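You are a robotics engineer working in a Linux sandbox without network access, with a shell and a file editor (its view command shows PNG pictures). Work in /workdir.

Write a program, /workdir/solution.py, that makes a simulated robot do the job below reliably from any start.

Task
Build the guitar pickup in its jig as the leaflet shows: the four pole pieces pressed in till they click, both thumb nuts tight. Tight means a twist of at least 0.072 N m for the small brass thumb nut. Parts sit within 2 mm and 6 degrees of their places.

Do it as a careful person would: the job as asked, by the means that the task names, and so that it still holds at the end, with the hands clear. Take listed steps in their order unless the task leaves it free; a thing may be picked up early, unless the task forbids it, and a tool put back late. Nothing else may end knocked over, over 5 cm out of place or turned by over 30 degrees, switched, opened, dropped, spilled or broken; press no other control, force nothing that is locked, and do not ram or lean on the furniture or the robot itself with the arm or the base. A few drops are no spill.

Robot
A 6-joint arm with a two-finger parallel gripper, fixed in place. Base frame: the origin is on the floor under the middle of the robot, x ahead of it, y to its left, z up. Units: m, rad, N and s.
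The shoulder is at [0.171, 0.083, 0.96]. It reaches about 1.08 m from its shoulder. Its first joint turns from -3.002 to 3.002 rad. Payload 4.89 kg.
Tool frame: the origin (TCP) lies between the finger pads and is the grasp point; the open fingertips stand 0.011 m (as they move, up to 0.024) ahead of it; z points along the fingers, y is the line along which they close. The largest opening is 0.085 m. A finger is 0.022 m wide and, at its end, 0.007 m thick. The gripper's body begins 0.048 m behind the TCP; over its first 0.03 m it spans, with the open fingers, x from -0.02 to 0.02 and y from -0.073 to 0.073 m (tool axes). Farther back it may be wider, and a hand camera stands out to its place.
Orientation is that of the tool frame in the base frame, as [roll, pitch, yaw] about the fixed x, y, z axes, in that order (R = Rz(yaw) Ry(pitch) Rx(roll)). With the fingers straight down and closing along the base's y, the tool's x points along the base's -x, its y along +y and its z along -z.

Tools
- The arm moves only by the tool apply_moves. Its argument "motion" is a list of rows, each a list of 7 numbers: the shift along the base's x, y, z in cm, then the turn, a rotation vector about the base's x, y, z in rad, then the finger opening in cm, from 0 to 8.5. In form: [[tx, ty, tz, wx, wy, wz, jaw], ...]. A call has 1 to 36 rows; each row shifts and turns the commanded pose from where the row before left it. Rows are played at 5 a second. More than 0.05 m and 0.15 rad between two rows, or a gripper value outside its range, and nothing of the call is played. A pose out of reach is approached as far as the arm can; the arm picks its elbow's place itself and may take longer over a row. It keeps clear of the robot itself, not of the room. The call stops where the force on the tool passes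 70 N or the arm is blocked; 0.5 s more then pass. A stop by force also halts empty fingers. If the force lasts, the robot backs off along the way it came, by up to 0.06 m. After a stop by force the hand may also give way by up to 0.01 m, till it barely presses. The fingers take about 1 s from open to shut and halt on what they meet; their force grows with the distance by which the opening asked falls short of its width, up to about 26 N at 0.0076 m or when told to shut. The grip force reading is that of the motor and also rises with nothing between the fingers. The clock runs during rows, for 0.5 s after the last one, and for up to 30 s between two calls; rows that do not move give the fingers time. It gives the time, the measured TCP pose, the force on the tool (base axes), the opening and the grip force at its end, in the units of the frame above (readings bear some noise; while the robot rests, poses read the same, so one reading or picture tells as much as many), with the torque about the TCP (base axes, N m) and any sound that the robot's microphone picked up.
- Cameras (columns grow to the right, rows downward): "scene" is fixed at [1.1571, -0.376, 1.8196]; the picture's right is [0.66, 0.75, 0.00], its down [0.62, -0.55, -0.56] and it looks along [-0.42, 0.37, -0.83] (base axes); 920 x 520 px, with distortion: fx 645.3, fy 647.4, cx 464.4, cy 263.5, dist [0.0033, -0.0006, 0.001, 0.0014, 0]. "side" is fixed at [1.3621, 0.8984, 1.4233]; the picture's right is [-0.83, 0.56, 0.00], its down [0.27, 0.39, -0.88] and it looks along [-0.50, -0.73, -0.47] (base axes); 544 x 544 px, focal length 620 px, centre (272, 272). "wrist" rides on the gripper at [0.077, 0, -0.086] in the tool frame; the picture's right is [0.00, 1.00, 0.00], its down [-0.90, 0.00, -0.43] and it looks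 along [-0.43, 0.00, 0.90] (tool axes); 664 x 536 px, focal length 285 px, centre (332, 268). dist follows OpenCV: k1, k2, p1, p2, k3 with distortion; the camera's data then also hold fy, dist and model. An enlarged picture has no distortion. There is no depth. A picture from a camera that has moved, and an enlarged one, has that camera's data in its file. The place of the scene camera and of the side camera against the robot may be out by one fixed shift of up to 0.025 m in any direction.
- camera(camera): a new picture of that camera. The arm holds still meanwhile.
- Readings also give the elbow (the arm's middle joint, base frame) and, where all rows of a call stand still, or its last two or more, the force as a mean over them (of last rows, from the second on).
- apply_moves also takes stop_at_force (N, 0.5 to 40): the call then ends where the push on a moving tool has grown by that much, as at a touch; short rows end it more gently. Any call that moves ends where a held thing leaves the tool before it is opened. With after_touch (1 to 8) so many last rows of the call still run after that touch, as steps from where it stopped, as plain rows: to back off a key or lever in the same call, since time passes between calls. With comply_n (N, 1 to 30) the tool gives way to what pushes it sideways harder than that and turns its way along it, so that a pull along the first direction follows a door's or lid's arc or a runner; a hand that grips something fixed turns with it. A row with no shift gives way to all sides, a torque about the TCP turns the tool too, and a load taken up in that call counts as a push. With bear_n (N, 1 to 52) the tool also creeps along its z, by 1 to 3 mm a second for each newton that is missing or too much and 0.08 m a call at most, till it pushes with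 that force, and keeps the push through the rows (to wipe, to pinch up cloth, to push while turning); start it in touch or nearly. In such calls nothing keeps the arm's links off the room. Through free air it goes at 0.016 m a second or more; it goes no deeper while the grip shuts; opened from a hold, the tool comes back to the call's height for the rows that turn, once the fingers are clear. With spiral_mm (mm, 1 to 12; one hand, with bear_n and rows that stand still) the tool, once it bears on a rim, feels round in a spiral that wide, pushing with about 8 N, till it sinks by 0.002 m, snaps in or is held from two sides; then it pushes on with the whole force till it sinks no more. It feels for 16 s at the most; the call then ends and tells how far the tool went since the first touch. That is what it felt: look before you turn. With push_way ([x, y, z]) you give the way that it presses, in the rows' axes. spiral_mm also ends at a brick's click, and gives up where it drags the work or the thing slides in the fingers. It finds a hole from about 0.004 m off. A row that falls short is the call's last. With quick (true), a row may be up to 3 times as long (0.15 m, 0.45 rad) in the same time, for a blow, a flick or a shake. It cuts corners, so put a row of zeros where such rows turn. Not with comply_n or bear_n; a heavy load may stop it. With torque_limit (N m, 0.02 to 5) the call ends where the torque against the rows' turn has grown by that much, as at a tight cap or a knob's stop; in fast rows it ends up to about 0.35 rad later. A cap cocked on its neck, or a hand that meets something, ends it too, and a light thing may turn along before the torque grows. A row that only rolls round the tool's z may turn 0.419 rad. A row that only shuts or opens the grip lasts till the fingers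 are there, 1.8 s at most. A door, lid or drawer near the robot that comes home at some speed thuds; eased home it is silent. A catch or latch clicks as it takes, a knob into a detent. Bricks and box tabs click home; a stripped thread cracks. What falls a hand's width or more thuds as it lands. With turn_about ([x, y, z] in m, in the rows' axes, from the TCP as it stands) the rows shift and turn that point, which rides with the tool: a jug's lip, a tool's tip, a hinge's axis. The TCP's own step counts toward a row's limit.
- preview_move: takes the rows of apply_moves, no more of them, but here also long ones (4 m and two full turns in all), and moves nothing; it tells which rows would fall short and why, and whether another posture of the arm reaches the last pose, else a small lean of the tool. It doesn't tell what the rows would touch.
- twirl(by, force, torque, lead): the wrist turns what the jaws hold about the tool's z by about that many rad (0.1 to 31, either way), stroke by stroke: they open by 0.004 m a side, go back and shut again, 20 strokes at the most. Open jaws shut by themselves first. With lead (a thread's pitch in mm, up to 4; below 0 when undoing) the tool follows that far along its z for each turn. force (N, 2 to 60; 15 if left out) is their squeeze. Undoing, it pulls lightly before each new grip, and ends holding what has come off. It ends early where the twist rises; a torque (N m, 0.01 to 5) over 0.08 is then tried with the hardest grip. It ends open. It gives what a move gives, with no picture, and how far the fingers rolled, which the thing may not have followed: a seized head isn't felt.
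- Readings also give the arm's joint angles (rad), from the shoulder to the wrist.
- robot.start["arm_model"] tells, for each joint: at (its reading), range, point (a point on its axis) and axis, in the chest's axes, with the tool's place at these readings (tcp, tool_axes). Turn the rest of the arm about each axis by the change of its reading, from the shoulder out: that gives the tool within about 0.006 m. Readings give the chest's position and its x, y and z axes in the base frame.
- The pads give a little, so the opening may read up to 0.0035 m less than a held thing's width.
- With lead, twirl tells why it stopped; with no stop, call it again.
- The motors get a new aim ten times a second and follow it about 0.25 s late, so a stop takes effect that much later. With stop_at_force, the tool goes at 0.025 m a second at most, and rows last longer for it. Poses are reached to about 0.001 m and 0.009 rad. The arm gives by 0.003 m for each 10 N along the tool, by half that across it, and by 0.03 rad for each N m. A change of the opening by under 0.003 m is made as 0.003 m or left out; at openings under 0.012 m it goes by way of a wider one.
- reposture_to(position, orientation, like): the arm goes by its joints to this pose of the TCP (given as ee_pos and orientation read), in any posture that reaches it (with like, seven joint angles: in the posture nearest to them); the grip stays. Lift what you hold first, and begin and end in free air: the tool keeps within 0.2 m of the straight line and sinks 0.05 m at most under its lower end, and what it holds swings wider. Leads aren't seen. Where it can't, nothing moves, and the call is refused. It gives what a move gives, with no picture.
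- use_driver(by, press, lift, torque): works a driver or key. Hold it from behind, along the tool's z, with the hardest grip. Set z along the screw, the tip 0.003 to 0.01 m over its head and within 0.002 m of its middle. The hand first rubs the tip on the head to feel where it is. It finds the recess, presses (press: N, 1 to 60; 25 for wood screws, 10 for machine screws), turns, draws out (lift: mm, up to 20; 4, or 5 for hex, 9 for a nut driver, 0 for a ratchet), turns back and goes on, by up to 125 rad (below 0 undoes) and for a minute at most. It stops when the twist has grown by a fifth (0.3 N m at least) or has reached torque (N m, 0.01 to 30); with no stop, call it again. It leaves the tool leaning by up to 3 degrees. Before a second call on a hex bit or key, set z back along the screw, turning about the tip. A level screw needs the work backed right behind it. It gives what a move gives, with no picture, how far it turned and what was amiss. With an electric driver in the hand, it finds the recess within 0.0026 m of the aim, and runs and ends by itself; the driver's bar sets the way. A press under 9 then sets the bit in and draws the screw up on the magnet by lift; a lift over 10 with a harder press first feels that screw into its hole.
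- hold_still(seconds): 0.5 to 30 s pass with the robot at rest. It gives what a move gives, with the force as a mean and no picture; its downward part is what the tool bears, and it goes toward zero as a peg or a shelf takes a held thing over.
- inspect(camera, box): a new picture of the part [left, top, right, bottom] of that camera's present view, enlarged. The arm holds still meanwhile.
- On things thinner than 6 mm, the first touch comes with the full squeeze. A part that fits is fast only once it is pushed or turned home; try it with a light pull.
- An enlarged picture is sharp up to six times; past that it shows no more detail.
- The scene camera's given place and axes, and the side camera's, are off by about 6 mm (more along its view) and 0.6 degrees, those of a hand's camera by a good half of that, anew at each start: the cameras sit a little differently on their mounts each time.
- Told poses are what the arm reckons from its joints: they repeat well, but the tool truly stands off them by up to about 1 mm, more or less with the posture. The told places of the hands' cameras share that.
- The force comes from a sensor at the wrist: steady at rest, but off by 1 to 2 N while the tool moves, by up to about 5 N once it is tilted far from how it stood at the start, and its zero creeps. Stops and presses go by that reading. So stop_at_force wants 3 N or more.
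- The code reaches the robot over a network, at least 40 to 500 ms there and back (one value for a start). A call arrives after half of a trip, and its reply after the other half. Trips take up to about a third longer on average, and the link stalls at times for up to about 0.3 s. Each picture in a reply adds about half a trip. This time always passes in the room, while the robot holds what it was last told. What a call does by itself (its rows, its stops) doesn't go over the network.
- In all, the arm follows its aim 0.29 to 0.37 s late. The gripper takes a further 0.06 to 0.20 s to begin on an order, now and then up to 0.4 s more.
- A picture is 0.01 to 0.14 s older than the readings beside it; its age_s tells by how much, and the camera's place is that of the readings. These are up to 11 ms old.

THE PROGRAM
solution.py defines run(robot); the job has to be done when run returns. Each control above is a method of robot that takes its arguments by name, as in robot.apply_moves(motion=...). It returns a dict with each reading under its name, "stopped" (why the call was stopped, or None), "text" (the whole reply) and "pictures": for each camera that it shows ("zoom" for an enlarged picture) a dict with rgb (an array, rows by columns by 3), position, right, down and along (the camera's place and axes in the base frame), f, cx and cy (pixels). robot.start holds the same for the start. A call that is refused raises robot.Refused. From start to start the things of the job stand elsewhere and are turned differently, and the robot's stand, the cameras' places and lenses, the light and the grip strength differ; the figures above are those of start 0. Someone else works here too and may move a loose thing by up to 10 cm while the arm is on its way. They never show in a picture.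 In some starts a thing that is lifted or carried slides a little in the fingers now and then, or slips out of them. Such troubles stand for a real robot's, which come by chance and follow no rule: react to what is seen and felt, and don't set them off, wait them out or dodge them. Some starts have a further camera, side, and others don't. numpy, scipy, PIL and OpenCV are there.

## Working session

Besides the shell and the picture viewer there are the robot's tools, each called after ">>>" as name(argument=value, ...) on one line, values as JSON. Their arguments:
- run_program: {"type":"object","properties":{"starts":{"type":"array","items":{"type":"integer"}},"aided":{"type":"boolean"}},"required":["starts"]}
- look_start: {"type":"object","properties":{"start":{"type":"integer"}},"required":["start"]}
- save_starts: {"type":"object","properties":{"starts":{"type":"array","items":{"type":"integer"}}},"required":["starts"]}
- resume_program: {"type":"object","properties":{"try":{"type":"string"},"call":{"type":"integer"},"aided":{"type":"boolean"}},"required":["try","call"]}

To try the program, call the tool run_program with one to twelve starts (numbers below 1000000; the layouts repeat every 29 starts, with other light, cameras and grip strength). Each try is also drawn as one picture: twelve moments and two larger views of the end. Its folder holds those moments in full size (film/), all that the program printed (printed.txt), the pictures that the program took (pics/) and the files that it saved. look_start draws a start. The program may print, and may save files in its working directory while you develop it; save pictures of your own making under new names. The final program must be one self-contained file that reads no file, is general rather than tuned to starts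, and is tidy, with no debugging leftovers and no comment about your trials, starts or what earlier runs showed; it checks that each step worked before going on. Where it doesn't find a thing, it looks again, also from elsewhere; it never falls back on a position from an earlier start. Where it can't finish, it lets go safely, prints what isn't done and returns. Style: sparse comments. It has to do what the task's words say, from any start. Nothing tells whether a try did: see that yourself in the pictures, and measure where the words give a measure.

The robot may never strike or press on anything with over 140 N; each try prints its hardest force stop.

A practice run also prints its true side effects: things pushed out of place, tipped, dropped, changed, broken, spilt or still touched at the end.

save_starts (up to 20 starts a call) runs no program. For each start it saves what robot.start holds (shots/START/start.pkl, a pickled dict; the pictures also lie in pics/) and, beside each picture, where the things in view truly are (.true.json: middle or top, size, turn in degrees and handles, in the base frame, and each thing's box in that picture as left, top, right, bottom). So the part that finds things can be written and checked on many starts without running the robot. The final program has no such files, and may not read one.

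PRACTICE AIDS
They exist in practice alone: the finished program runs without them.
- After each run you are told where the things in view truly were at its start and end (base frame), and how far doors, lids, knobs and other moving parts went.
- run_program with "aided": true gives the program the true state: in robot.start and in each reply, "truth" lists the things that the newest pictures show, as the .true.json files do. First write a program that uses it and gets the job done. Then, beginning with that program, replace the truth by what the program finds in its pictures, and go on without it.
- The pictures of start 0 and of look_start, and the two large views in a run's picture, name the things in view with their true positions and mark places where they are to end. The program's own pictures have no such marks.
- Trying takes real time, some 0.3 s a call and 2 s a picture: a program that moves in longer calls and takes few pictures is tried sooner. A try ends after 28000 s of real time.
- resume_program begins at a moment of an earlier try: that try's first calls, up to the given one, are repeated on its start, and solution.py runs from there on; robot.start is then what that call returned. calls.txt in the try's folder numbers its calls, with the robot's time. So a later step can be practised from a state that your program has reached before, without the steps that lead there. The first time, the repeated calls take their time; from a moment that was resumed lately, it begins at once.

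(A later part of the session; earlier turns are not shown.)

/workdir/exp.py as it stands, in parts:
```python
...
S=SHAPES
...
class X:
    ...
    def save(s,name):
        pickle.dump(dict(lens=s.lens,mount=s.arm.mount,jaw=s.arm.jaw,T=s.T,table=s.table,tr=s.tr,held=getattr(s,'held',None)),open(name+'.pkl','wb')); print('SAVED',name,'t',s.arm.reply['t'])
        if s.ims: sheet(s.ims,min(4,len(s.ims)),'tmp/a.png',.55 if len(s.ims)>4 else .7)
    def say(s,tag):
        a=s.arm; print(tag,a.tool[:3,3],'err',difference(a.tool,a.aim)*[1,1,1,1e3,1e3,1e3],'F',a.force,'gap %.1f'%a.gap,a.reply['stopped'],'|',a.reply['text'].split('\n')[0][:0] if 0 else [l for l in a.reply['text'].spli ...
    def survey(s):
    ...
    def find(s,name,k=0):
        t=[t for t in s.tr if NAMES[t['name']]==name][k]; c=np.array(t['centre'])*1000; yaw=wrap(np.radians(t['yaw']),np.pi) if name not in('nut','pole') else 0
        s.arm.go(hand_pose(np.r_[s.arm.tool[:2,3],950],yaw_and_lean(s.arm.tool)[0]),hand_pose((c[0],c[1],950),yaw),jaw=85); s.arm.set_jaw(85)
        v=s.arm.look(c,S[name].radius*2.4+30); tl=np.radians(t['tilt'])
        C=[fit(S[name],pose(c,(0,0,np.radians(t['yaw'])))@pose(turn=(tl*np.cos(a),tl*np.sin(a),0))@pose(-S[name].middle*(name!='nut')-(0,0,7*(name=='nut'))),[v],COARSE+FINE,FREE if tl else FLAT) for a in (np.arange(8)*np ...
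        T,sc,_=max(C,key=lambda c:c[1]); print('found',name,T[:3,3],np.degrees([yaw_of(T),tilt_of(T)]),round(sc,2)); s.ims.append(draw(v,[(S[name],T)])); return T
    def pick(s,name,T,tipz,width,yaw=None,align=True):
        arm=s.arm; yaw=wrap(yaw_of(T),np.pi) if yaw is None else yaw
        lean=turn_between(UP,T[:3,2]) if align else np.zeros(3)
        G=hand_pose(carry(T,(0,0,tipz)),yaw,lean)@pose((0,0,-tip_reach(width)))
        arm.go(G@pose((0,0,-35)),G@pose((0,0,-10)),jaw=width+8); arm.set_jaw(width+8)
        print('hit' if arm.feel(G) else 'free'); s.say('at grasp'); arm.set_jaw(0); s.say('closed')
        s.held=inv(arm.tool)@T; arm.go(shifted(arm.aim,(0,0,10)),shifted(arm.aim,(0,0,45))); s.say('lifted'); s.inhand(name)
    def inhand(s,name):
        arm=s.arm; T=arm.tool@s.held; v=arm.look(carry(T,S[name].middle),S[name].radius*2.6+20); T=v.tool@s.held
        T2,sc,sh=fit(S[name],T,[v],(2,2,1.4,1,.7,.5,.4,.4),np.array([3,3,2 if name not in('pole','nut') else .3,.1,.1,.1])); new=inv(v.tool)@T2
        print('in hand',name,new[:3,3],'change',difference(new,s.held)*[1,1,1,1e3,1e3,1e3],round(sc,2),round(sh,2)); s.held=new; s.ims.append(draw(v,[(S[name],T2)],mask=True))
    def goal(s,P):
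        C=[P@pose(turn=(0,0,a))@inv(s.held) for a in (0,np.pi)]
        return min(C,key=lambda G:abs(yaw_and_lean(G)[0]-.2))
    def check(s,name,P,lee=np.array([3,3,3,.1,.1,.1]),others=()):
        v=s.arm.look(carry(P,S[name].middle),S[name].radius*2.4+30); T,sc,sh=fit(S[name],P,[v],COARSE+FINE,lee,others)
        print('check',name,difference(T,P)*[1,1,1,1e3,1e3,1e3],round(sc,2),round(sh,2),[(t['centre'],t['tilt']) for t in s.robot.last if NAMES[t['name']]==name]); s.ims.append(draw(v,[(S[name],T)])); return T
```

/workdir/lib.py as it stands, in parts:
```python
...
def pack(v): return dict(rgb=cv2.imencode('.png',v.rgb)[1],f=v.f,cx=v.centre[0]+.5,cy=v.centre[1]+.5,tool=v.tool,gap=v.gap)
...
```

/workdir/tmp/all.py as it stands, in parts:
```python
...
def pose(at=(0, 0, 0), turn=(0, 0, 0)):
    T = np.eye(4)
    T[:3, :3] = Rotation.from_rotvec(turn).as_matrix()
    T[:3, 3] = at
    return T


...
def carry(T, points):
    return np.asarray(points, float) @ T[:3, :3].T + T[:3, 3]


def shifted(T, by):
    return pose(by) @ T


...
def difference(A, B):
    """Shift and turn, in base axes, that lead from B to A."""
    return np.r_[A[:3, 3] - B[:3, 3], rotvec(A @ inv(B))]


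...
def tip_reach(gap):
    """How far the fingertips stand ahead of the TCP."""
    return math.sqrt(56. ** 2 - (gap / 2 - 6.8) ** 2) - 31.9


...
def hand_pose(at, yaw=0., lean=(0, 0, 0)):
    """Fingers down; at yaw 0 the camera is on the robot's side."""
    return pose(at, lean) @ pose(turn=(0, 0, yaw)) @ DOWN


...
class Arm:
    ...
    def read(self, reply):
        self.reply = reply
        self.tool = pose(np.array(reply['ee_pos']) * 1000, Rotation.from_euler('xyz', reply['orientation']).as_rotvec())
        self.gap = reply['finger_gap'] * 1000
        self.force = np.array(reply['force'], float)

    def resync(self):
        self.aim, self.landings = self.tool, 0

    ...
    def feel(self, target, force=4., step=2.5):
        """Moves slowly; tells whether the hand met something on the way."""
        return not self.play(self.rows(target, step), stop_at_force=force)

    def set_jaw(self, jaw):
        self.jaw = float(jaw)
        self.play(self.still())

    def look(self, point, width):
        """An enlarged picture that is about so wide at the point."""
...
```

>>> run_program(starts=[29], aided=true)

```text
start 29: the program ran to its end; ended at 81 s after 59 calls; force stops 0; side effects: none; picture: runs/011_start29/film.png
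truly, at the start (base frame, m): studded base plate middle [0.814, 0.177, 0.875], turned 89.0 degrees; copper coil middle [0.723, 0.175, 0.865], turned -7.0 degrees; red fibre plate middle [0.851, -0.103, 0.868], turned 58.0 degrees; cream pickup cover middle [0.906, 0.199, 0.871], turned 46.0 degrees; wooden mounting ring middle [0.721, -0.118, 0.871], turned -90.0 degrees; steel pole piece middle [0.75, 0.119, 0.877], turned -90.0 degrees; steel pole piece middle [0.75, 0.083, 0.877], turned -90.0 degrees; steel pole piece middle [0.75, 0.047, 0.877], turned -90.0 degrees; steel pole piece middle [0.75, 0.011, 0.877], turned -90.0 degrees; small brass thumb nut middle [0.835, -0.213, 0.867], turned -14.0 degrees; small brass thumb nut middle [0.801, -0.248, 0.867], turned 121.0 degrees; pickup leaflet middle [0.812, 0.495, 0.993], turned -96.0 degrees
truly, at the end (base frame, m): studded base plate middle [0.86, 0.065, 0.883], turned 90.0 degrees; copper coil middle [0.723, 0.175, 0.865], turned -7.0 degrees; red fibre plate middle [0.851, -0.103, 0.868], turned 58.0 degrees; cream pickup cover middle [0.906, 0.199, 0.871], turned 46.0 degrees; wooden mounting ring middle [0.721, -0.118, 0.871], turned -90.0 degrees; steel pole piece middle [0.86, 0.087, 0.882], turned -90.0 degrees; steel pole piece middle [0.75, 0.083, 0.877], turned -90.0 degrees; steel pole piece middle [0.75, 0.047, 0.877], turned -90.0 degrees; steel pole piece middle [0.75, 0.011, 0.877], turned -90.0 degrees; small brass thumb nut middle [0.835, -0.213, 0.867], turned -14.0 degrees; small brass thumb nut middle [0.801, -0.248, 0.867], turned 121.0 degrees; cross-head screwdriver middle [1.05, -0.027, 0.872], turned 10.0 degrees; tin face plate middle [1.03, 0.24, 0.86], turned -88.0 degrees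; bench dog middle [1.145, 0.22, 0.849], turned -80.0 degrees; outer bass string post middle [0.991, -0.226, 0.923], turned to 0.0 degrees (shut 0.0, open 360.0); outer bass tuning key middle [0.964, -0.234, 0.896], turned to 0.0 degrees (shut 0.0, open 360.0)
truly, parts that move: outer bass string post turns from 0 (shut) to 360 (open) degrees: 0 at the start, 0 to 0 on the way, 0 at the end; outer bass tuning key turns from 0 (shut) to 360 (open) degrees: 0 at the start, 0 to 0 on the way, 0 at the end; outer treble string post turns from 0 (shut) to 360 (open) degrees: -0 at the start, -0 to -0 on the way, -0 at the end
 0.119, 0.877], 0), ([0.75, 0.083, 0.877], 0), ([0.75, 0.047, 0.877], 0), ([0.75, 0.011, 0.877], 0)]
free
at grasp [749.5 119.3 905.1] err [-0.9  -0.42  0.4   1.59  2.   -1.59] F [0.3 0.1 0.3] gap 14.0 None | []
closed [749.5 119.3 905.1] err [-0.9  -0.42  0.4   1.59  2.   -1.59] F [0.3 0.2 0.5] gap 6.0 None | []
lifted [749.7 119.4 949.9] err [-0.58 -0.27  0.16  1.33  1.67 -1.33] F [ 0.2  0.4 -0.6] gap 6.0 None | []
in hand pole [-0.5   0.2  41.38] change [ 0.48 -0.17  0.01 -5.74 22.35  0.1 ] 0.74 0.29
hover [858.8  88.  919.9] err [-0.25 -0.2   0.53  1.33  1.67 -1.33] F [ 0.4  0.1 -0.2] gap 6.0 None | []
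in hand pole [ 0.08  0.32 41.39] change [ 0.58  0.12  0.01 -3.57 21.23 -0.1 ] 0.85 0.29
down [858.7  87.9 911. ] err [0. 0. 0. 0. 0. 0.] F [0.3 0.3 0.3] gap 6.0 stopped in row 6: the force on the tool changed by as much as was asked; the commanded pose now lies on the row's line, as far along as the tool got | []
[-0.4  -0.33  1.74  0.    0.   -0.  ]
t: 75.6
ee_pos: [0.8587, 0.0879, 0.911]
orientation: [3.14, -0.002, 3.14]
force: [0.3, 0.3, 0.3]
moment: [-0.06, 0.03, 0.01]
finger_gap: 0.006
finger_force: 34.1
joint angles: [-0.058, 0.826, 0.0, 0.99, 1.813, 1.569, -0.056]
elbow: [0.372, -0.0107, 1.2481]
joints allow a turn about the tool's z of: [2.967, -2.967]
chest position: [-0.0, 0.0, 0.96]
chest axes: [[1.0, 0.0, 0.0], [0.0, 1.0, 0.0], [0.0, 0.0, 1.0]]
stopped in row 6: the force on the tool changed by as much as was asked; the commanded pose now lies on the row's line, as far along as the tool got
in hand pole [ 0.41  0.32 41.39] change [ 0.33  0.01  0.01 -1.05 12.89 -0.12] 0.86 0.29
SAVED pole_touch t 75.6
down [859.   88.1 909.8] err [0. 0. 0. 0. 0. 0.] F [0.3 0.4 0.6] gap 6.0 stopped in row 4: the force on the tool changed by as much as was asked; the commanded pose now lies on the row's line, as far along as the tool got | ['heard: snap']
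[-0.1  -0.13  0.54  0.   -0.   -0.  ]
t: 77.7
ee_pos: [0.859, 0.0881, 0.9098]
orientation: [3.14, 0.002, 3.14]
force: [0.3, 0.4, 0.6]
moment: [-0.07, 0.01, 0.01]
finger_gap: 0.006
finger_force: 34.0
joint angles: [-0.058, 0.826, 0.0, 0.995, 1.822, 1.569, -0.056]
elbow: [0.372, -0.0107, 1.2481]
joints allow a turn about the tool's z of: 
in hand pole [ 0.77  0.32 41.4 ] change [ 0.36 -0.    0.01  1.02 19.21 -0.22] 0.75 0.29
check pole [  0.68  -0.1   -0.11 -26.77   8.45   0.  ] 0.85 1.0 [([0.86, 0.087, 0.882], 0), ([0.75, 0.083, 0.877], 0), ([0.75, 0.047, 0.877], 0), ([0.75, 0.011, 0.877], 0)]
SAVED pole t 80.3
```

```bash
cd /workdir && head -17 runs/011_start29/printed.txt | cut -c1-200; tail -22 runs/011_start29/calls.txt | cut -c1-140
```

```text
touch pole 890.5
touch board 868.3000000000001
touch table 859.9000000000001
rack [750.09  65.77 859.73] 0.7534953631281022
jig [859.84  65.74 860.5 ] 0.7284238346060049
SAVED surveyed t 37.9
found base [814.23 177.92 859.51] [89.05  0.05] 0.76
free
at grasp [814.7 177.5 884.6] err [ 0.48 -0.44  0.79  0.8  -1.37 -7.62] F [-0.1  0.3  0.3] gap 38.4 None | []
closed [814.7 177.5 884.7] err [ 0.48 -0.44  0.89  0.8  -1.36  1.38] F [0.  0.2 0.2] gap 30.0 None | []
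lifted [814.5 177.8 929. ] err [ 0.22 -0.11  0.15  0.62 -1.06  1.07] F [-0.3  0.4 -0.2] gap 30.0 None | []
in hand base [-0.44  0.06 25.42] change [-0.02 -0.46  0.24  0.26 -3.85 -0.6 ] 0.76 0.73
in hand base [-0.38  0.04 25.35] change [ 0.06 -0.02 -0.07  3.71 -1.11  0.4 ] 0.73 0.73
hover [859.8  65.3 903.5] err [-0.13 -0.14  0.46  1.77 -3.48  1.8 ] F [ 0.1  0.3 -0.4] gap 30.0 None | []
down [859.7  65.  892.8] err [-0.25 -0.46  2.85  2.13 -4.17  2.16] F [-0.1 -0.1  4.5] gap 30.0 None | []
[-0.25 -0.46 -0.15  0.   -0.    0.  ]
check base [-0.19  0.2  -0.3  26.04 -8.34  1.99] 0.74 1.0 [([0.86, 0.065, 0.883], 0)]
38 56.2 s apply_moves
39 57.4 s apply_moves
40 59.2 s apply_moves
41 59.4 s inspect
42 62.8 s apply_moves
43 63.0 s inspect
44 65.0 s apply_moves
45 66.0 s apply_moves
46 67.8 s apply_moves
47 69.3 s apply_moves
48 70.5 s apply_moves
49 70.7 s inspect
50 72.2 s apply_moves
51 73.3 s apply_moves
52 73.5 s inspect
53 75.6 s apply_moves
54 75.7 s inspect
55 77.7 s apply_moves
56 77.9 s inspect
57 79.3 s apply_moves
58 80.3 s apply_moves
59 80.5 s inspect
```

View /workdir/tmp/a.png

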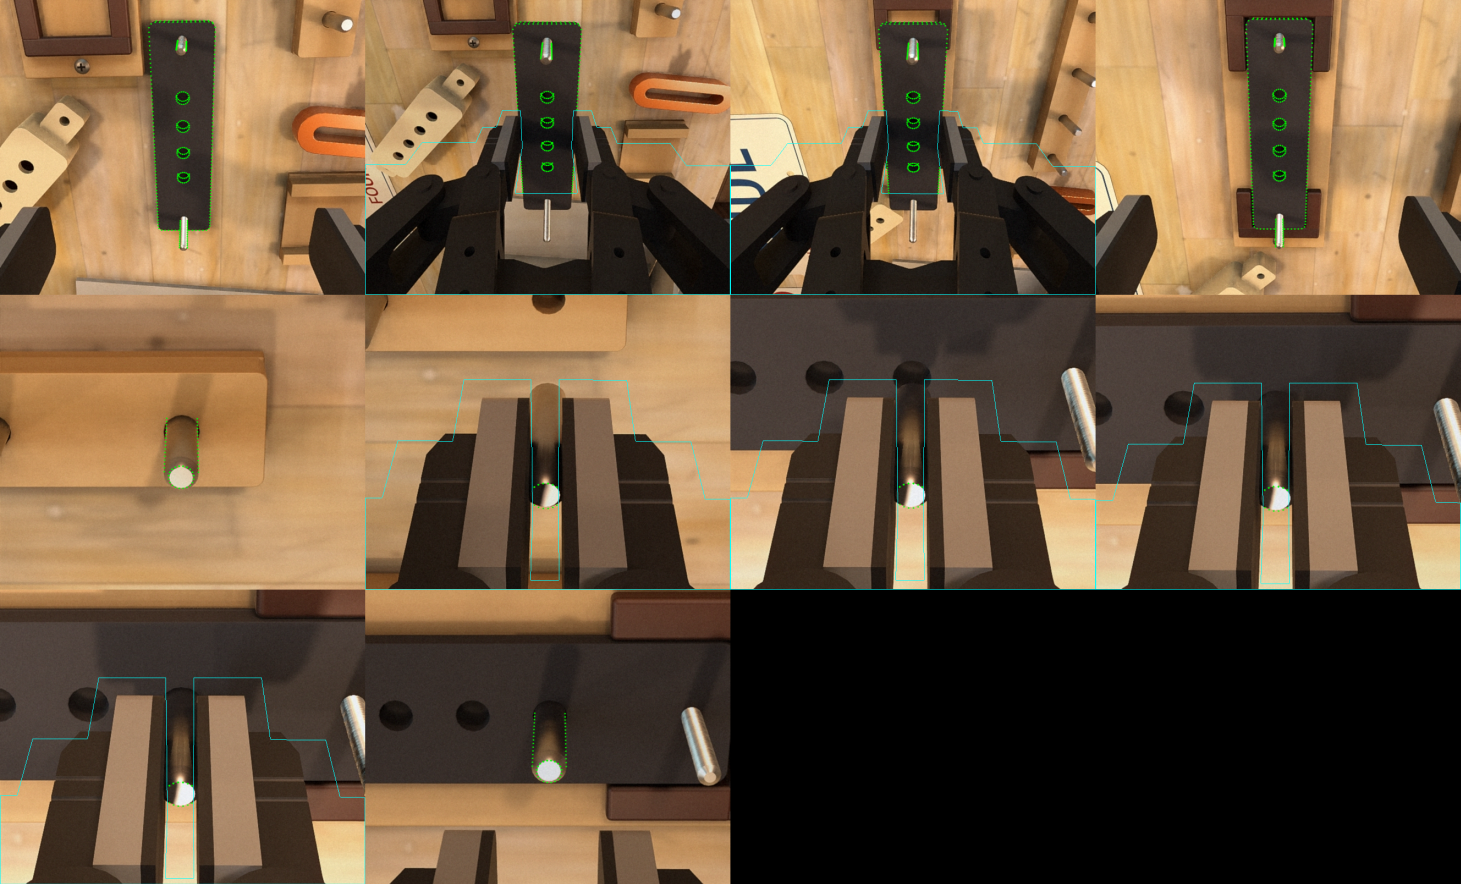

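```bash
cd /workdir
cat >> exp.py <<'EOF'
    def dump(s,tag,name,T):
        s.log=getattr(s,'log',[]); s.log.append((tag,name,T,pack(s.arm.look(carry(T,S[name].middle),S[name].radius*2.4+30)))); pickle.dump(s.log,open('log.pkl','wb'))
    def put(s,name,P,above,force=6,under=5,width=30):
        arm=s.arm; G=s.goal(P)
        arm.go(shifted(arm.aim,(0,0,max(0,G[2,3]+above+10-arm.aim[2,3]))),shifted(G,(0,0,above+10))); s.inhand(name); G=s.goal(P)
        arm.go(shifted(G,(0,0,above))); s.say('hover'); arm.feel(shifted(G,(0,0,-under)),force); s.say('down'); print('  off goal',difference(arm.tool,G)[:3]); return G
    def leave(s,G,width):
        s.arm.set_jaw(width+6); s.arm.go(shifted(G,(0,0,55))); s.arm.set_jaw(85)
EOF
cat > solution.py <<'EOF'
import sys; sys.path.insert(0,'/workdir')
from exp import *
def run(robot):
    x=X(robot,'/workdir/runs/011_start29/pole.pkl'); arm=x.arm; R=x.T['rack']; B=x.T['base']
    for rx,px in ((18,7.5),(-18,-7.5),(-54,-22.5)):
        pole=R@pose((rx,0,4.5)); arm.go(hand_pose(carry(pole,(0,0,85)),np.pi/2)); pole=x.check('pole',pole,np.array([3,3,.1,.01,.01,.01])); x.ims.pop()
        x.pick('pole',pole,17,6,np.pi/2,False); x.ims.pop(); x.held=inv(arm.tool)@pose(carry(arm.tool,x.held[:3,3]))
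        P=B@pose((px,0,1)); G=hand_pose((0,0,0),np.pi/2); G=shifted(G,P[:3,3]-carry(G,x.held[:3,3]))
        arm.go(shifted(G,(0,0,45)),shifted(G,(0,0,10)))
        for f in (3,6,10,15,25):
            arm.feel(shifted(G,(0,0,-12)),f); x.say('down %d'%f); print('  off goal',difference(arm.tool,G)[:3])
            if 'snap' in arm.reply['text']: break
        arm.set_jaw(14); arm.go(shifted(G,(0,0,45)))
    arm.set_jaw(85); B=x.T['base']=x.check('base',B,np.array([2,2,.3,.003,.003,.05])); x.dump('poles','base',B); x.save('poles')
    T=x.find('coil'); x.pick('coil',T,2,21.7); P=B@pose((0,0,5.5)); G=x.put('coil',P,28); x.leave(G,22); x.check('coil',P); x.dump('on','coil',P); x.save('coil')
    T=x.find('fibre'); x.dump('free','fibre',T); x.save('fibre_seen')
EOF
```

```text
(no output)
```

>>> resume_program(try="runs/011_start29", call=59, aided=true)

```text
start 29: the program ran to its end; ended at 164 s after 64 calls; force stops 0; side effects: none; picture: runs/012_start29/film.png
truly, at the start (base frame, m): studded base plate middle [0.814, 0.177, 0.875], turned 89.0 degrees; copper coil middle [0.723, 0.175, 0.865], turned -7.0 degrees; red fibre plate middle [0.851, -0.103, 0.868], turned 58.0 degrees; cream pickup cover middle [0.906, 0.199, 0.871], turned 46.0 degrees; wooden mounting ring middle [0.721, -0.118, 0.871], turned -90.0 degrees; steel pole piece middle [0.75, 0.119, 0.877], turned -90.0 degrees; steel pole piece middle [0.75, 0.083, 0.877], turned -90.0 degrees; steel pole piece middle [0.75, 0.047, 0.877], turned -90.0 degrees; steel pole piece middle [0.75, 0.011, 0.877], turned -90.0 degrees; small brass thumb nut middle [0.835, -0.213, 0.867], turned -14.0 degrees; small brass thumb nut middle [0.801, -0.248, 0.867], turned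 121.0 degrees; pickup leaflet middle [0.812, 0.495, 0.993], turned -96.0 degrees
truly, at the end (base frame, m): studded base plate middle [0.86, 0.065, 0.883], turned 90.0 degrees; copper coil middle [0.86, 0.065, 0.878], turned 90.0 degrees; red fibre plate middle [0.851, -0.103, 0.868], turned 58.0 degrees; cream pickup cover middle [0.906, 0.199, 0.871], turned 46.0 degrees; wooden mounting ring middle [0.721, -0.118, 0.871], turned -90.0 degrees; steel pole piece middle [0.86, 0.088, 0.882], turned -90.0 degrees; steel pole piece middle [0.86, 0.073, 0.882], turned -90.0 degrees; steel pole piece middle [0.86, 0.058, 0.882], turned -90.0 degrees; steel pole piece middle [0.86, 0.043, 0.882], turned -89.0 degrees; small brass thumb nut middle [0.835, -0.213, 0.867], turned -14.0 degrees; small brass thumb nut middle [0.801, -0.248, 0.867], turned 121.0 degrees; outer bass tuning key middle [0.964, -0.234, 0.896], turned to 0.0 degrees (shut 0.0, open 360.0); outer bass string post middle [0.991, -0.226, 0.923], turned to 0.0 degrees (shut 0.0, open 360.0); cross-head screwdriver middle [1.05, -0.027, 0.872], turned 10.0 degrees; outer treble string post middle [1.016, -0.219, 0.923], turned to -0.0 degrees (shut 0.0, open 360.0); inner bass tuning key middle [0.977, -0.282, 0.896], turned to 0.0 degrees (shut 0.0, open 360.0)
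truly, parts that move: outer bass string post turns from 0 (shut) to 360 (open) degrees: 0 at the start, 0 to 0 on the way, 0 at the end; outer bass tuning key turns from 0 (shut) to 360 (open) degrees: 0 at the start, 0 to 0 on the way, 0 at the end; outer treble string post turns from 0 (shut) to 360 (open) degrees: -0 at the start, -0 to -0 on the way, -0 at the end; inner bass tuning key turns from 0 (shut) to 360 (open) degrees: 0 at the start, 0 to 0 on the way, 0 at the end
e tool got | ['heard: snap']
  off goal [0.24 0.31 1.32]
check pole [-0.15  0.1   0.   -0.1   1.21  0.  ] 0.77 1.0 [([0.86, 0.088, 0.882], 0), ([0.86, 0.073, 0.882], 0), ([0.86, 0.058, 0.882], 0), ([0.75, 0.011, 0.877], 0)]
free
at grasp [749.8  12.2 904.7] err [-0.18  0.34 -0.5  -1.99 -3.6   3.8 ] F [-0.4 -0.2  0.1] gap 14.0 None | []
closed [749.8  12.1 904.8] err [-0.18  0.24 -0.4  -2.01 -3.59 -5.2 ] F [ 0.3  0.1 -0.1] gap 6.0 None | []
lifted [749.6  12.2 950.4] err [-0.3   0.26  0.16 -1.56 -2.79 -4.04] F [ 0.1  0.8 -0.1] gap 6.0 None | []
in hand pole [ 0.36  0.09 40.58] change [ 0.2   0.11  0.    3.93 -0.19  0.03] 0.68 0.29
down 3 [859.5  44.4 911.2] err [0. 0. 0. 0. 0. 0.] F [0.  0.3 0.5] gap 6.0 stopped in row 5: the force on the tool changed by as much as was asked; the commanded pose now lies on the row's line, as far along as the tool got | []
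  off goal [-0.29  0.62  2.91]
down 6 [860.   43.8 910.3] err [0. 0. 0. 0. 0. 0.] F [ 0.2  0.6 -0.5] gap 6.0 stopped in row 3: the force on the tool changed by as much as was asked; the commanded pose now lies on the row's line, as far along as the tool got | ['heard: snap']
  off goal [0.21 0.02 2.01]
check base [ 0.52 -0.18  0.15  1.01 -0.12 -4.2 ] 0.59 1.0 [([0.86, 0.065, 0.883], 0)]
SAVED poles t 133.3
found coil [723.54 176.03 859.41] [-6.82  0.01] 0.79
hit
at grasp [723.1 175.6 887.5] err [0. 0. 0. 0. 0. 0.] F [0.3 0.  0.2] gap 29.2 stopped in row 4: the force on the tool changed by as much as was asked; the commanded pose now lies on the row's line, as far along as the tool got | []
closed [723.8 176.5 887.8] err [0.7 0.9 0.3 0.  0.  0. ] F [-0.1  0.4  0.6] gap 22.0 None | []
lifted [723.8 176.3 932.8] err [ 0.23  0.23  0.1  -0.    0.    0.  ] F [ 0.   0.6 -0.8] gap 22.0 None | []
in hand coil [ 0.64  0.05 27.98] change [ 0.5   0.44 -0.41 -8.09 13.53  6.37] 0.78 0.77
in hand coil [ 0.72  0.09 27.99] change [ 0.07  0.04  0.02  5.25 -3.83 -0.4 ] 0.82 0.77
hover [859.8  65.5 928.9] err [ 0.01  0.11 -0.04 -1.28  1.14  2.86] F [ 0.3  0.3 -0.3] gap 22.0 None | []
down [859.8  65.5 901.9] err [0. 0. 0. 0. 0. 0.] F [0.6 0.3 0.5] gap 22.0 stopped in row 13: the force on the tool changed by as much as was asked; the commanded pose now lies on the row's line, as far along as the tool got | []
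  off goal [0.02 0.15 0.95]
check coil [  0.02  -0.04   0.69 -33.13  -3.92   5.54] 0.72 1.0 [([0.86, 0.065, 0.878], 0)]
SAVED coil t 159.3
found fibre [ 851.15 -102.18  865.44] [57.74 10.  ] 0.86
SAVED fibre_seen t 162.7
```

```bash
cd /workdir && grep -v "^check\|^free\|^closed\|^lifted" runs/012_start29/printed.txt | head -18 | sed 's/stopped in row.*got/STOP/' | cut -c1-150
```

```text
at grasp [749.9  83.6 905. ] err [-0.04 -0.29 -0.2   0.   -1.59  2.8 ] F [ 0.3  0.4 -0.1] gap 14.0 None | []
in hand pole [-0.24  0.02 40.77] change [ 0.05 -0.01  0.    1.51 -3.04  0.  ] 0.61 0.29
down 3 [859.8  72.9 911. ] err [0. 0. 0. 0. 0. 0.] F [0.1 0.4 0.4] gap 6.0 STOP | []
  off goal [ 0.16 -0.27  1.74]
down 6 [859.8  72.8 910.5] err [0. 0. 0. 0. 0. 0.] F [ 0.2  0.3 -1. ] gap 6.0 STOP | ['heard: snap']
  off goal [ 0.16 -0.37  1.24]
at grasp [750.5  47.7 904.9] err [ 0.36 -0.17 -0.3   0.99  3.59  3.8 ] F [ 0.4  0.7 -0.2] gap 14.0 None | []
in hand pole [ 0.17  0.2  40.67] change [ 0.14 -0.13  0.   -6.39  2.12 -0.  ] 0.63 0.29
down 3 [860.1  59.  911. ] err [0. 0. 0. 0. 0. 0.] F [0.1 0.2 0.6] gap 6.0 STOP | []
  off goal [0.24 0.41 2.22]
down 6 [860.1  58.9 910.1] err [0. 0. 0. 0. 0. 0.] F [ 0.2 -0.5 -0.6] gap 6.0 STOP | ['heard: snap']
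  off goal [0.24 0.31 1.32]
at grasp [749.8  12.2 904.7] err [-0.18  0.34 -0.5  -1.99 -3.6   3.8 ] F [-0.4 -0.2  0.1] gap 14.0 None | []
in hand pole [ 0.36  0.09 40.58] change [ 0.2   0.11  0.    3.93 -0.19  0.03] 0.68 0.29
down 3 [859.5  44.4 911.2] err [0. 0. 0. 0. 0. 0.] F [0.  0.3 0.5] gap 6.0 STOP | []
  off goal [-0.29  0.62  2.91]
down 6 [860.   43.8 910.3] err [0. 0. 0. 0. 0. 0.] F [ 0.2  0.6 -0.5] gap 6.0 STOP | ['heard: snap']
  off goal [0.21 0.02 2.01]
```

View /workdir/tmp/a.png

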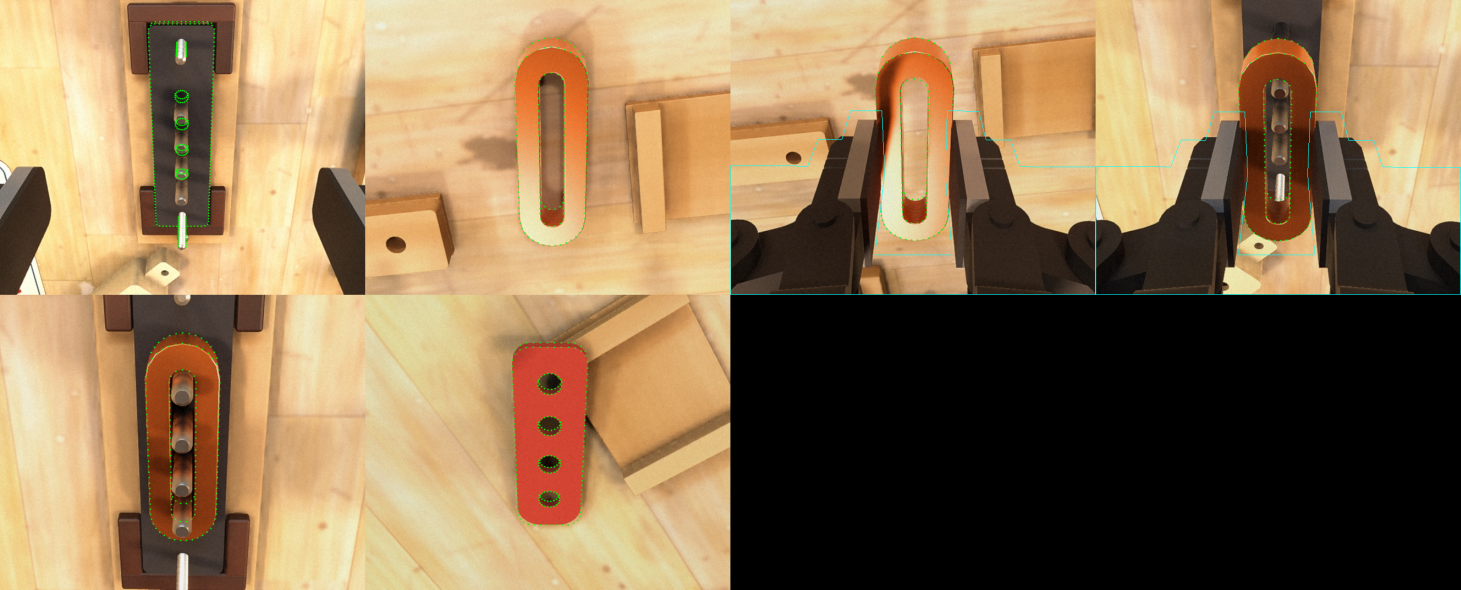

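```bash
cd /workdir && python - <<'EOF'
s=open('exp.py').read()
s=s.replace("yaw=None,align=True):","yaw=None,align=True,dx=0):").replace("carry(T,(0,0,tipz))","carry(T,(dx,0,tipz))")
s=s.replace("a.reply['stopped'],'|',","(a.reply['stopped'] or '')[:17],'|',")
open('exp.py','w').write(s)
EOF
cat > solution.py <<'EOF'
import sys; sys.path.insert(0,'/workdir')
from exp import *
def run(robot):
    x=X(robot,'/workdir/runs/012_start29/fibre_seen.pkl'); arm=x.arm; B=x.T['base']=shifted(x.T['base'],(0,0,868-x.T['base'][2,3]))
    T=x.find('fibre'); x.ims.pop(); x.pick('fibre',T,-.5,22,dx=-8*np.sign(T[2,0])); x.ims.pop(); P=B@pose((0,0,16)); G=x.put('fibre',P,16); x.leave(G,22); x.check('fibre',P); x.dump('on','fibre',P); x.save('fibre')
    T=x.find('cover'); x.ims.pop(); x.dump('free','cover',T); x.pick('cover',T,8,29.6); x.ims.pop(); P=B@pose((0,0,5)); G=x.put('cover',P,30); x.leave(G,30); x.check('cover',P); x.dump('on','cover',P); x.save('cover')
    T=x.find('ring'); x.ims.pop(); x.dump('free','ring',T); x.pick('ring',T,.5,46,dx=32*np.sign(T[2,0])*0); x.ims.pop(); P=B@pose((0,0,17)); G=x.put('ring',P,18); x.leave(G,46); x.check('ring',P); x.dump('on','ring',P); x.save('ring')
    T=x.find('nut'); x.dump('free','nut',T); x.pick('nut',T,7,14.5,0,False); x.held=inv(arm.tool)@pose(carry(arm.tool,x.held[:3,3]))
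    P=B@pose((-50,0,22)); G=hand_pose((0,0,0),0); G=shifted(G,P[:3,3]-carry(G,x.held[:3,3]))
    arm.go(shifted(arm.aim,(0,0,20)),shifted(G,(0,0,35)),shifted(G,(0,0,14))); x.say('hover'); x.inhand('nut'); arm.feel(shifted(G,(0,0,-4)),4); x.say('down'); print('  off goal',difference(arm.tool,G)[:3]); x.inhand('nut'); x.T['G']=G; x.save('nut_on')
EOF
```

```text
(no output)
```

>>> resume_program(try="runs/012_start29", call=123, aided=true)

```text
start 29: the program ran to its end; ended at 258 s after 70 calls; force stops 0; side effects: pickup nut is still touched; picture: runs/013_start29/film.png
truly, at the start (base frame, m): studded base plate middle [0.814, 0.177, 0.875], turned 89.0 degrees; copper coil middle [0.723, 0.175, 0.865], turned -7.0 degrees; red fibre plate middle [0.851, -0.103, 0.868], turned 58.0 degrees; cream pickup cover middle [0.906, 0.199, 0.871], turned 46.0 degrees; wooden mounting ring middle [0.721, -0.118, 0.871], turned -90.0 degrees; steel pole piece middle [0.75, 0.119, 0.877], turned -90.0 degrees; steel pole piece middle [0.75, 0.083, 0.877], turned -90.0 degrees; steel pole piece middle [0.75, 0.047, 0.877], turned -90.0 degrees; steel pole piece middle [0.75, 0.011, 0.877], turned -90.0 degrees; small brass thumb nut middle [0.835, -0.213, 0.867], turned -14.0 degrees; small brass thumb nut middle [0.801, -0.248, 0.867], turned 121.0 degrees; pickup leaflet middle [0.812, 0.495, 0.993], turned -96.0 degrees
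truly, at the end (base frame, m): studded base plate middle [0.86, 0.064, 0.883], turned 90.0 degrees; copper coil middle [0.747, 0.164, 0.865], turned -9.0 degrees; red fibre plate middle [0.86, 0.064, 0.874], turned 90.0 degrees; cream pickup cover middle [0.86, 0.064, 0.884], turned 91.0 degrees; wooden mounting ring middle [0.86, 0.064, 0.887], turned 91.0 degrees; steel pole piece middle [0.86, 0.087, 0.882], turned -90.0 degrees; steel pole piece middle [0.86, 0.072, 0.882], turned -122.0 degrees; steel pole piece middle [0.86, 0.057, 0.884], turned -96.0 degrees; steel pole piece middle [0.86, 0.042, 0.884], turned -107.0 degrees; small brass thumb nut middle [0.86, 0.014, 0.901], turned -13.0 degrees; small brass thumb nut middle [0.801, -0.248, 0.867], turned 121.0 degrees; cross-head screwdriver middle [1.05, -0.027, 0.872], turned 10.0 degrees; outer bass tuning key middle [0.964, -0.234, 0.896], turned to 0.0 degrees (shut 0.0, open 360.0); outer bass string post middle [0.991, -0.226, 0.923], turned to 0.0 degrees (shut 0.0, open 360.0); outer treble string post middle [1.016, -0.219, 0.923], turned to -0.0 degrees (shut 0.0, open 360.0); tin face plate middle [1.03, 0.24, 0.86], turned -88.0 degrees
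truly, parts that move: outer bass string post turns from 0 (shut) to 360 (open) degrees: 0 at the start, 0 to 0 on the way, 0 at the end; outer bass tuning key turns from 0 (shut) to 360 (open) degrees: 0 at the start, 0 to 0 on the way, 0 at the end; outer treble string post turns from 0 (shut) to 360 (open) degrees: -0 at the start, -0 to -0 on the way, -0 at the end; inner bass tuning key turns from 0 (shut) to 360 (open) degrees: 0 at the start, 0 to 0 on the way, 0 at the end; outer treble tuning key turns from 0 (shut) to 360 (open) degrees: -0 at the start, -0 to -0 on the way, -0 at the end; inner bass string post turns from 0 (shut) to 360 (open) degrees: 0 at the start, 0 to 0 on the way, 0 at the end
8 200.2 892. ] err [ 0.05  0.47  0.6  -2.2   0.1   5.33] F [0.2 0.1 0. ] gap 29.6  | []
lifted [905.8 200.  936.3] err [ 0.04  0.23 -0.09 -1.83  0.09  4.44] F [ 0.4  0.  -0.2] gap 29.6  | []
in hand cover [ 0.68  0.04 32.35] change [ 0.36  0.28  0.23  1.35 -2.09 -2.72] 0.8 0.69
in hand cover [ 0.81  0.11 32.2 ] change [ 0.13  0.07 -0.15 -3.31  3.72 -1.08] 0.82 0.7
hover [860.   65.6 935.3] err [ 0.12  0.04  0.07  1.64 -3.01 -1.  ] F [ 0.6  0.4 -0.6] gap 29.6  | []
down [860.   65.3 905.8] err [0. 0. 0. 0. 0. 0.] F [ 0.8 -0.4  0.2] gap 29.6 stopped in row 15 | []
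  off goal [ 0.15 -0.25  0.59]
check cover [  0.38  -0.42  -0.03 -27.39   6.42  -1.65] 0.83 1.0 [([0.861, 0.065, 0.884], 0)]
SAVED cover t 208.4
found ring [ 721.51 -116.73  868.12] [-89.79  10.27] 0.79
free
at grasp [ 718.2 -118.3  890.4] err [ 0.23  0.19  0.43 -2.13  5.36 -1.45] F [0.6 0.3 0. ] gap 54.4  | []
closed [ 718.2 -118.3  890.6] err [ 0.23  0.19  0.63 -0.15  5.38  5.56] F [ 0.4 -0.2  0.1] gap 46.0  | []
lifted [ 718.1 -118.1  935.6] err [ 0.1   0.31  0.49 -1.62  0.29  4.79] F [0.2 0.1 0. ] gap 46.0  | []
in hand ring [-0.42  0.06 23.08] change [-0.17  0.25  0.31  4.97 -9.14 -9.8 ] 0.63 0.75
in hand ring [-0.38  0.03 23.04] change [ 0.04 -0.02 -0.04 -1.5   1.48  0.5 ] 0.71 0.75
hover [860.2  63.7 926.3] err [ 0.33 -0.65  0.23  3.61 -1.35  1.07] F [ 0.6  0.  -0.1] gap 46.0  | []
down [860.3  63.9 907.6] err [0. 0. 0. 0. 0. 0.] F [ 0.6 -0.2  0.7] gap 46.0 stopped in row 10 | []
  off goal [ 0.5  -0.58 -0.42]
check ring [  0.62  -0.43  -0.68 -22.51   8.8    2.49] 0.63 1.0 [([0.861, 0.064, 0.887], 0)]
SAVED ring t 238.9
found nut [ 835.64 -211.99  859.97] [-9.62  0.  ] 0.77
free
at grasp [ 835.5 -211.6  891.4] err [-0.14  0.39  0.33  5.59 -2.    0.6 ] F [ 0.1 -0.1 -0.1] gap 23.2  | []
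closed [ 835.5 -211.5  891.6] err [-0.14  0.49  0.53  5.59 -2.    0.6 ] F [ 0.3 -0.1  0.1] gap 14.8  | []
lifted [ 835.8 -211.5  936. ] err [ 0.12  0.38 -0.05  4.35  0.    0.46] F [ 0.6  0.5 -0.7] gap 14.8  | []
in hand nut [ 0.41 -0.08 31.63] change [ 0.49  0.59  0.01  3.64 16.43 -3.63] 0.74 0.79
hover [860.5  14.6 934.3] err [ 0.15 -0.54  0.02  4.58 -1.64  0.49] F [0.1 0.2 0.1] gap 14.8  | []
in hand nut [ 0.04 -0.01 31.65] change [-0.37  0.07  0.01 -0.57 -7.23 -0.7 ] 0.8 0.83
down [859.9  15.  925.5] err [0. 0. 0. 0. 0. 0.] F [0.3 0.4 0.5] gap 14.8 stopped in row 6: | []
  off goal [-0.41 -0.26  5.23]
in hand nut [ 0.06  0.06 31.65] change [ 0.02  0.06 -0.   -5.59  1.34  0.49] 0.76 0.83
SAVED nut_on t 257.2
```

```bash
cd /workdir && head -16 runs/013_start29/printed.txt | cut -c1-150; head -3 runs/012_start29/calls.txt; tail -2 runs/012_start29/calls.txt;  head -3 runs/013_start29/calls.txt
```

```text
found fibre [ 851.   -102.24  865.59] [57.73 10.07] 0.87
free
at grasp [857.8 -91.9 888.5] err [ 0.48  0.16  1.23  0.69 -2.23  3.67] F [0.  0.3 2. ] gap 30.0  | []
closed [857.8 -91.7 887.6] err [ 0.48  0.36  0.33 -0.17 -1.69 -5.33] F [-0.2  0.7  0.6] gap 22.0  | []
lifted [857.9 -91.8 932.6] err [ 0.42  0.19  0.23 -0.12 -1.21 -3.81] F [ 0.   0.3 -0.2] gap 22.0  | []
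in hand fibre [ 8.66  0.01 24.37] change [ 0.14 -0.17  0.52 -3.78 -4.79  3.8 ] 0.79 0.84
in hand fibre [ 9.05  0.06 23.79] change [ 0.39  0.04 -0.59  5.68  6.95  2.62] 0.83 0.84
hover [859.7  73.7 924.2] err [-0.19  0.04  0.13 -3.23 -2.77  2.25] F [ 1.   0.  -0.2] gap 22.0  | []
down [859.9  73.8 903.2] err [-0.03  0.14  0.16 -3.95 -3.39  2.75] F [0.2 0.5 0.1] gap 22.0  | []
  off goal [-0.03  0.14 -4.84]
check fibre [  0.06   0.23  -2.54 118.21  -4.17   5.17] 0.38 1.0 [([0.86, 0.065, 0.874], 0)]
SAVED fibre t 184.1
found cover [905.75 199.72 859.88] [46.08  0.02] 0.82
free
at grasp [905.8 200.2 891.8] err [ 0.05  0.47  0.4  -2.2   0.11 -3.67] F [ 0.3  0.1 -0.4] gap 38.0  | []
closed [905.8 200.2 892. ] err [ 0.05  0.47  0.6  -2.2   0.1   5.33] F [0.2 0.1 0. ] gap 29.6  | []
1 2.5 s apply_moves
2 2.7 s inspect
3 4.4 s apply_moves
122 163.1 s inspect
123 163.4 s inspect
1 2.5 s apply_moves
2 2.7 s inspect
3 4.4 s apply_moves
```

View /workdir/tmp/a.png

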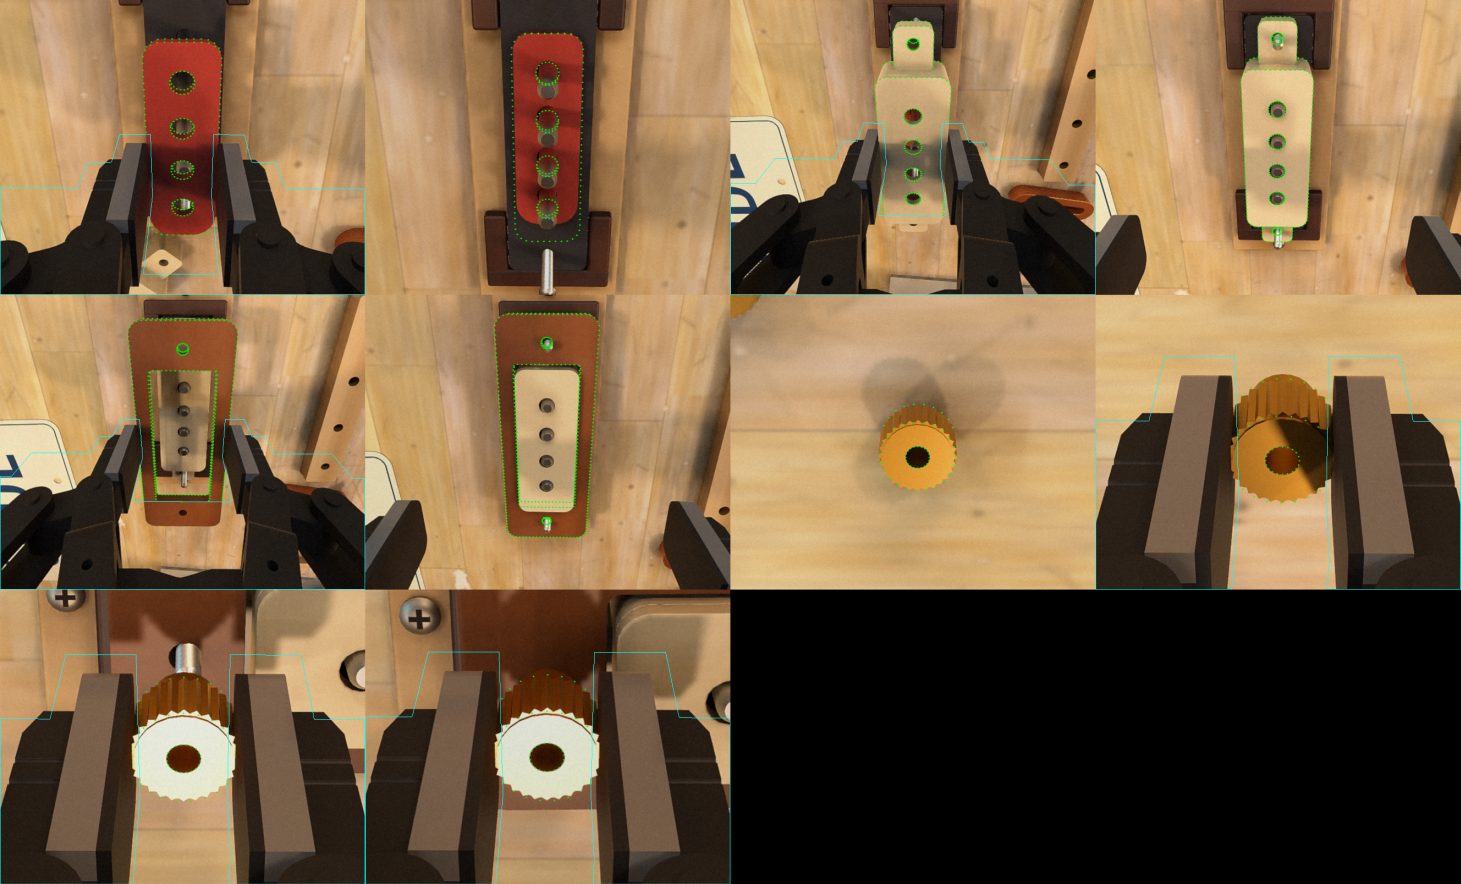

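```bash
cd /workdir
cat > solution.py <<'EOF'
import sys; sys.path.insert(0,'/workdir')
from exp import *
def brief(r): return ' / '.join(l for l in r['text'].split('\n') if l.split(':')[0] not in('chest position','chest axes','elbow','joint angles'))
def run(robot):
    x=X(robot); arm=x.arm; x.survey(); R=x.T['rack']
    top=carry(R,(18,0,30.5)); top[2]=x.table+30.5
    for gap in (22,46):
        arm.go(hand_pose(top+(0,0,60),np.pi/2)); arm.set_jaw(gap); g=arm.gap; out=[]
        for ox,oy in [(0,d) for d in (3,8,9.5,11,13,15,17,20)]+[(d,14) for d in (9,11,13,15)]+[(d,3.5) for d in (12,13.5,15)]:
            G=hand_pose(top+(0,0,tip_reach(g)),np.pi/2)@pose((ox,-(g/2+oy),0))
            arm.go(shifted(arm.aim,(0,0,G[2,3]+3-arm.aim[2,3])),shifted(G,(0,0,3))); hit=arm.feel(shifted(G,(0,0,-16)),3)
            q=carry(inv(arm.tool),top); out.append((round(q[0],1),round(q[1]-g/2,1),round(tip_reach(g)-q[2],1),int(hit)))
        arm.go(shifted(arm.aim,(0,0,50))); print('profile',g,np.array(out).tolist())
    T=x.find('base'); x.pick('base',T,.8,30); P=x.T['jig'].copy(); P[2,3]=x.table+8.2; G=x.put('base',P,10); x.leave(G,30)
    B=x.check('base',P,np.array([2,2,.3,.003,.003,.05])); x.dump('on','base',B)
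    for rx,px in ((54,22.5),(18,7.5),(-18,-7.5),(-54,-22.5)):
        pole=R@pose((rx,0,4.7)); arm.go(hand_pose(carry(pole,(0,0,85)),np.pi/2)); pole=x.check('pole',pole,np.array([3,3,.1,.01,.01,.01]))
        x.pick('pole',pole,17,6,np.pi/2,False); x.held=inv(arm.tool)@pose(carry(arm.tool,x.held[:3,3]))
        P=B@pose((px,0,1)); G=hand_pose((0,0,0),np.pi/2); G=shifted(G,P[:3,3]-carry(G,x.held[:3,3]))
        arm.go(shifted(G,(0,0,45)),shifted(G,(0,0,10)))
        arm.feel(shifted(G,(0,0,-16)),20); x.say('#down'); print('#  off goal',difference(arm.tool,G)[:3])
        arm.set_jaw(14); arm.go(shifted(G,(0,0,45)))
    arm.set_jaw(85); B=x.check('base',B,np.array([2,2,.1,.003,.003,.05])); x.dump('poles','base',B)
    for name,tip,w,z,ab in (('coil',4,21.7,5,28),('fibre',-.3,22,16,16),('cover',8,29.6,5,30),('ring',.5,46,17,18)):
        T=x.find(name); x.dump('free',name,T); x.pick(name,T,tip,w,dx=-8*np.sign(T[2,0])*(name=='fibre')); P=B@pose((0,0,z)); G=x.put(name,P,ab); x.leave(G,w); x.dump('on',name,x.check(name,P))
    x.ims=[]
    for k,sx in enumerate((-50,50)):
        T=x.find('nut',k); x.pick('nut',T,7,14.5,0,False); x.held=inv(arm.tool)@pose(carry(arm.tool,x.held[:3,3])); x.ims=x.ims[:-2]
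        P=B@pose((sx,0,22)); G=hand_pose((0,0,0),0); G=shifted(G,P[:3,3]-carry(G,x.held[:3,3]))
        arm.go(shifted(arm.aim,(0,0,20)),shifted(G,(0,0,35)),shifted(G,(0,0,14))); arm.feel(shifted(G,(0,0,-4)),4); x.say('#down'); print('#  off goal',difference(arm.tool,G)[:3],G[:3,3]); x.inhand('nut')
        for n in range(4):
            r=robot.twirl(by=(12,31)[k],force=15,torque=.1,lead=.7); arm.read(r); arm.resync(); print('#TW',brief(r))
            x.check('nut',pose(carry(arm.tool,x.held[:3,3])),np.array([.3,.3,3,.02,.02,.02])); print('#nut z',x.ims and [t['centre'] for t in x.robot.last if 'nut' in t['name']])
            if 'twist' in r['text'] and n>0: break
        arm.jaw=25; arm.go(shifted(arm.aim,(0,0,50)))
    x.save('end')
EOF
```

```text
(no output)
```

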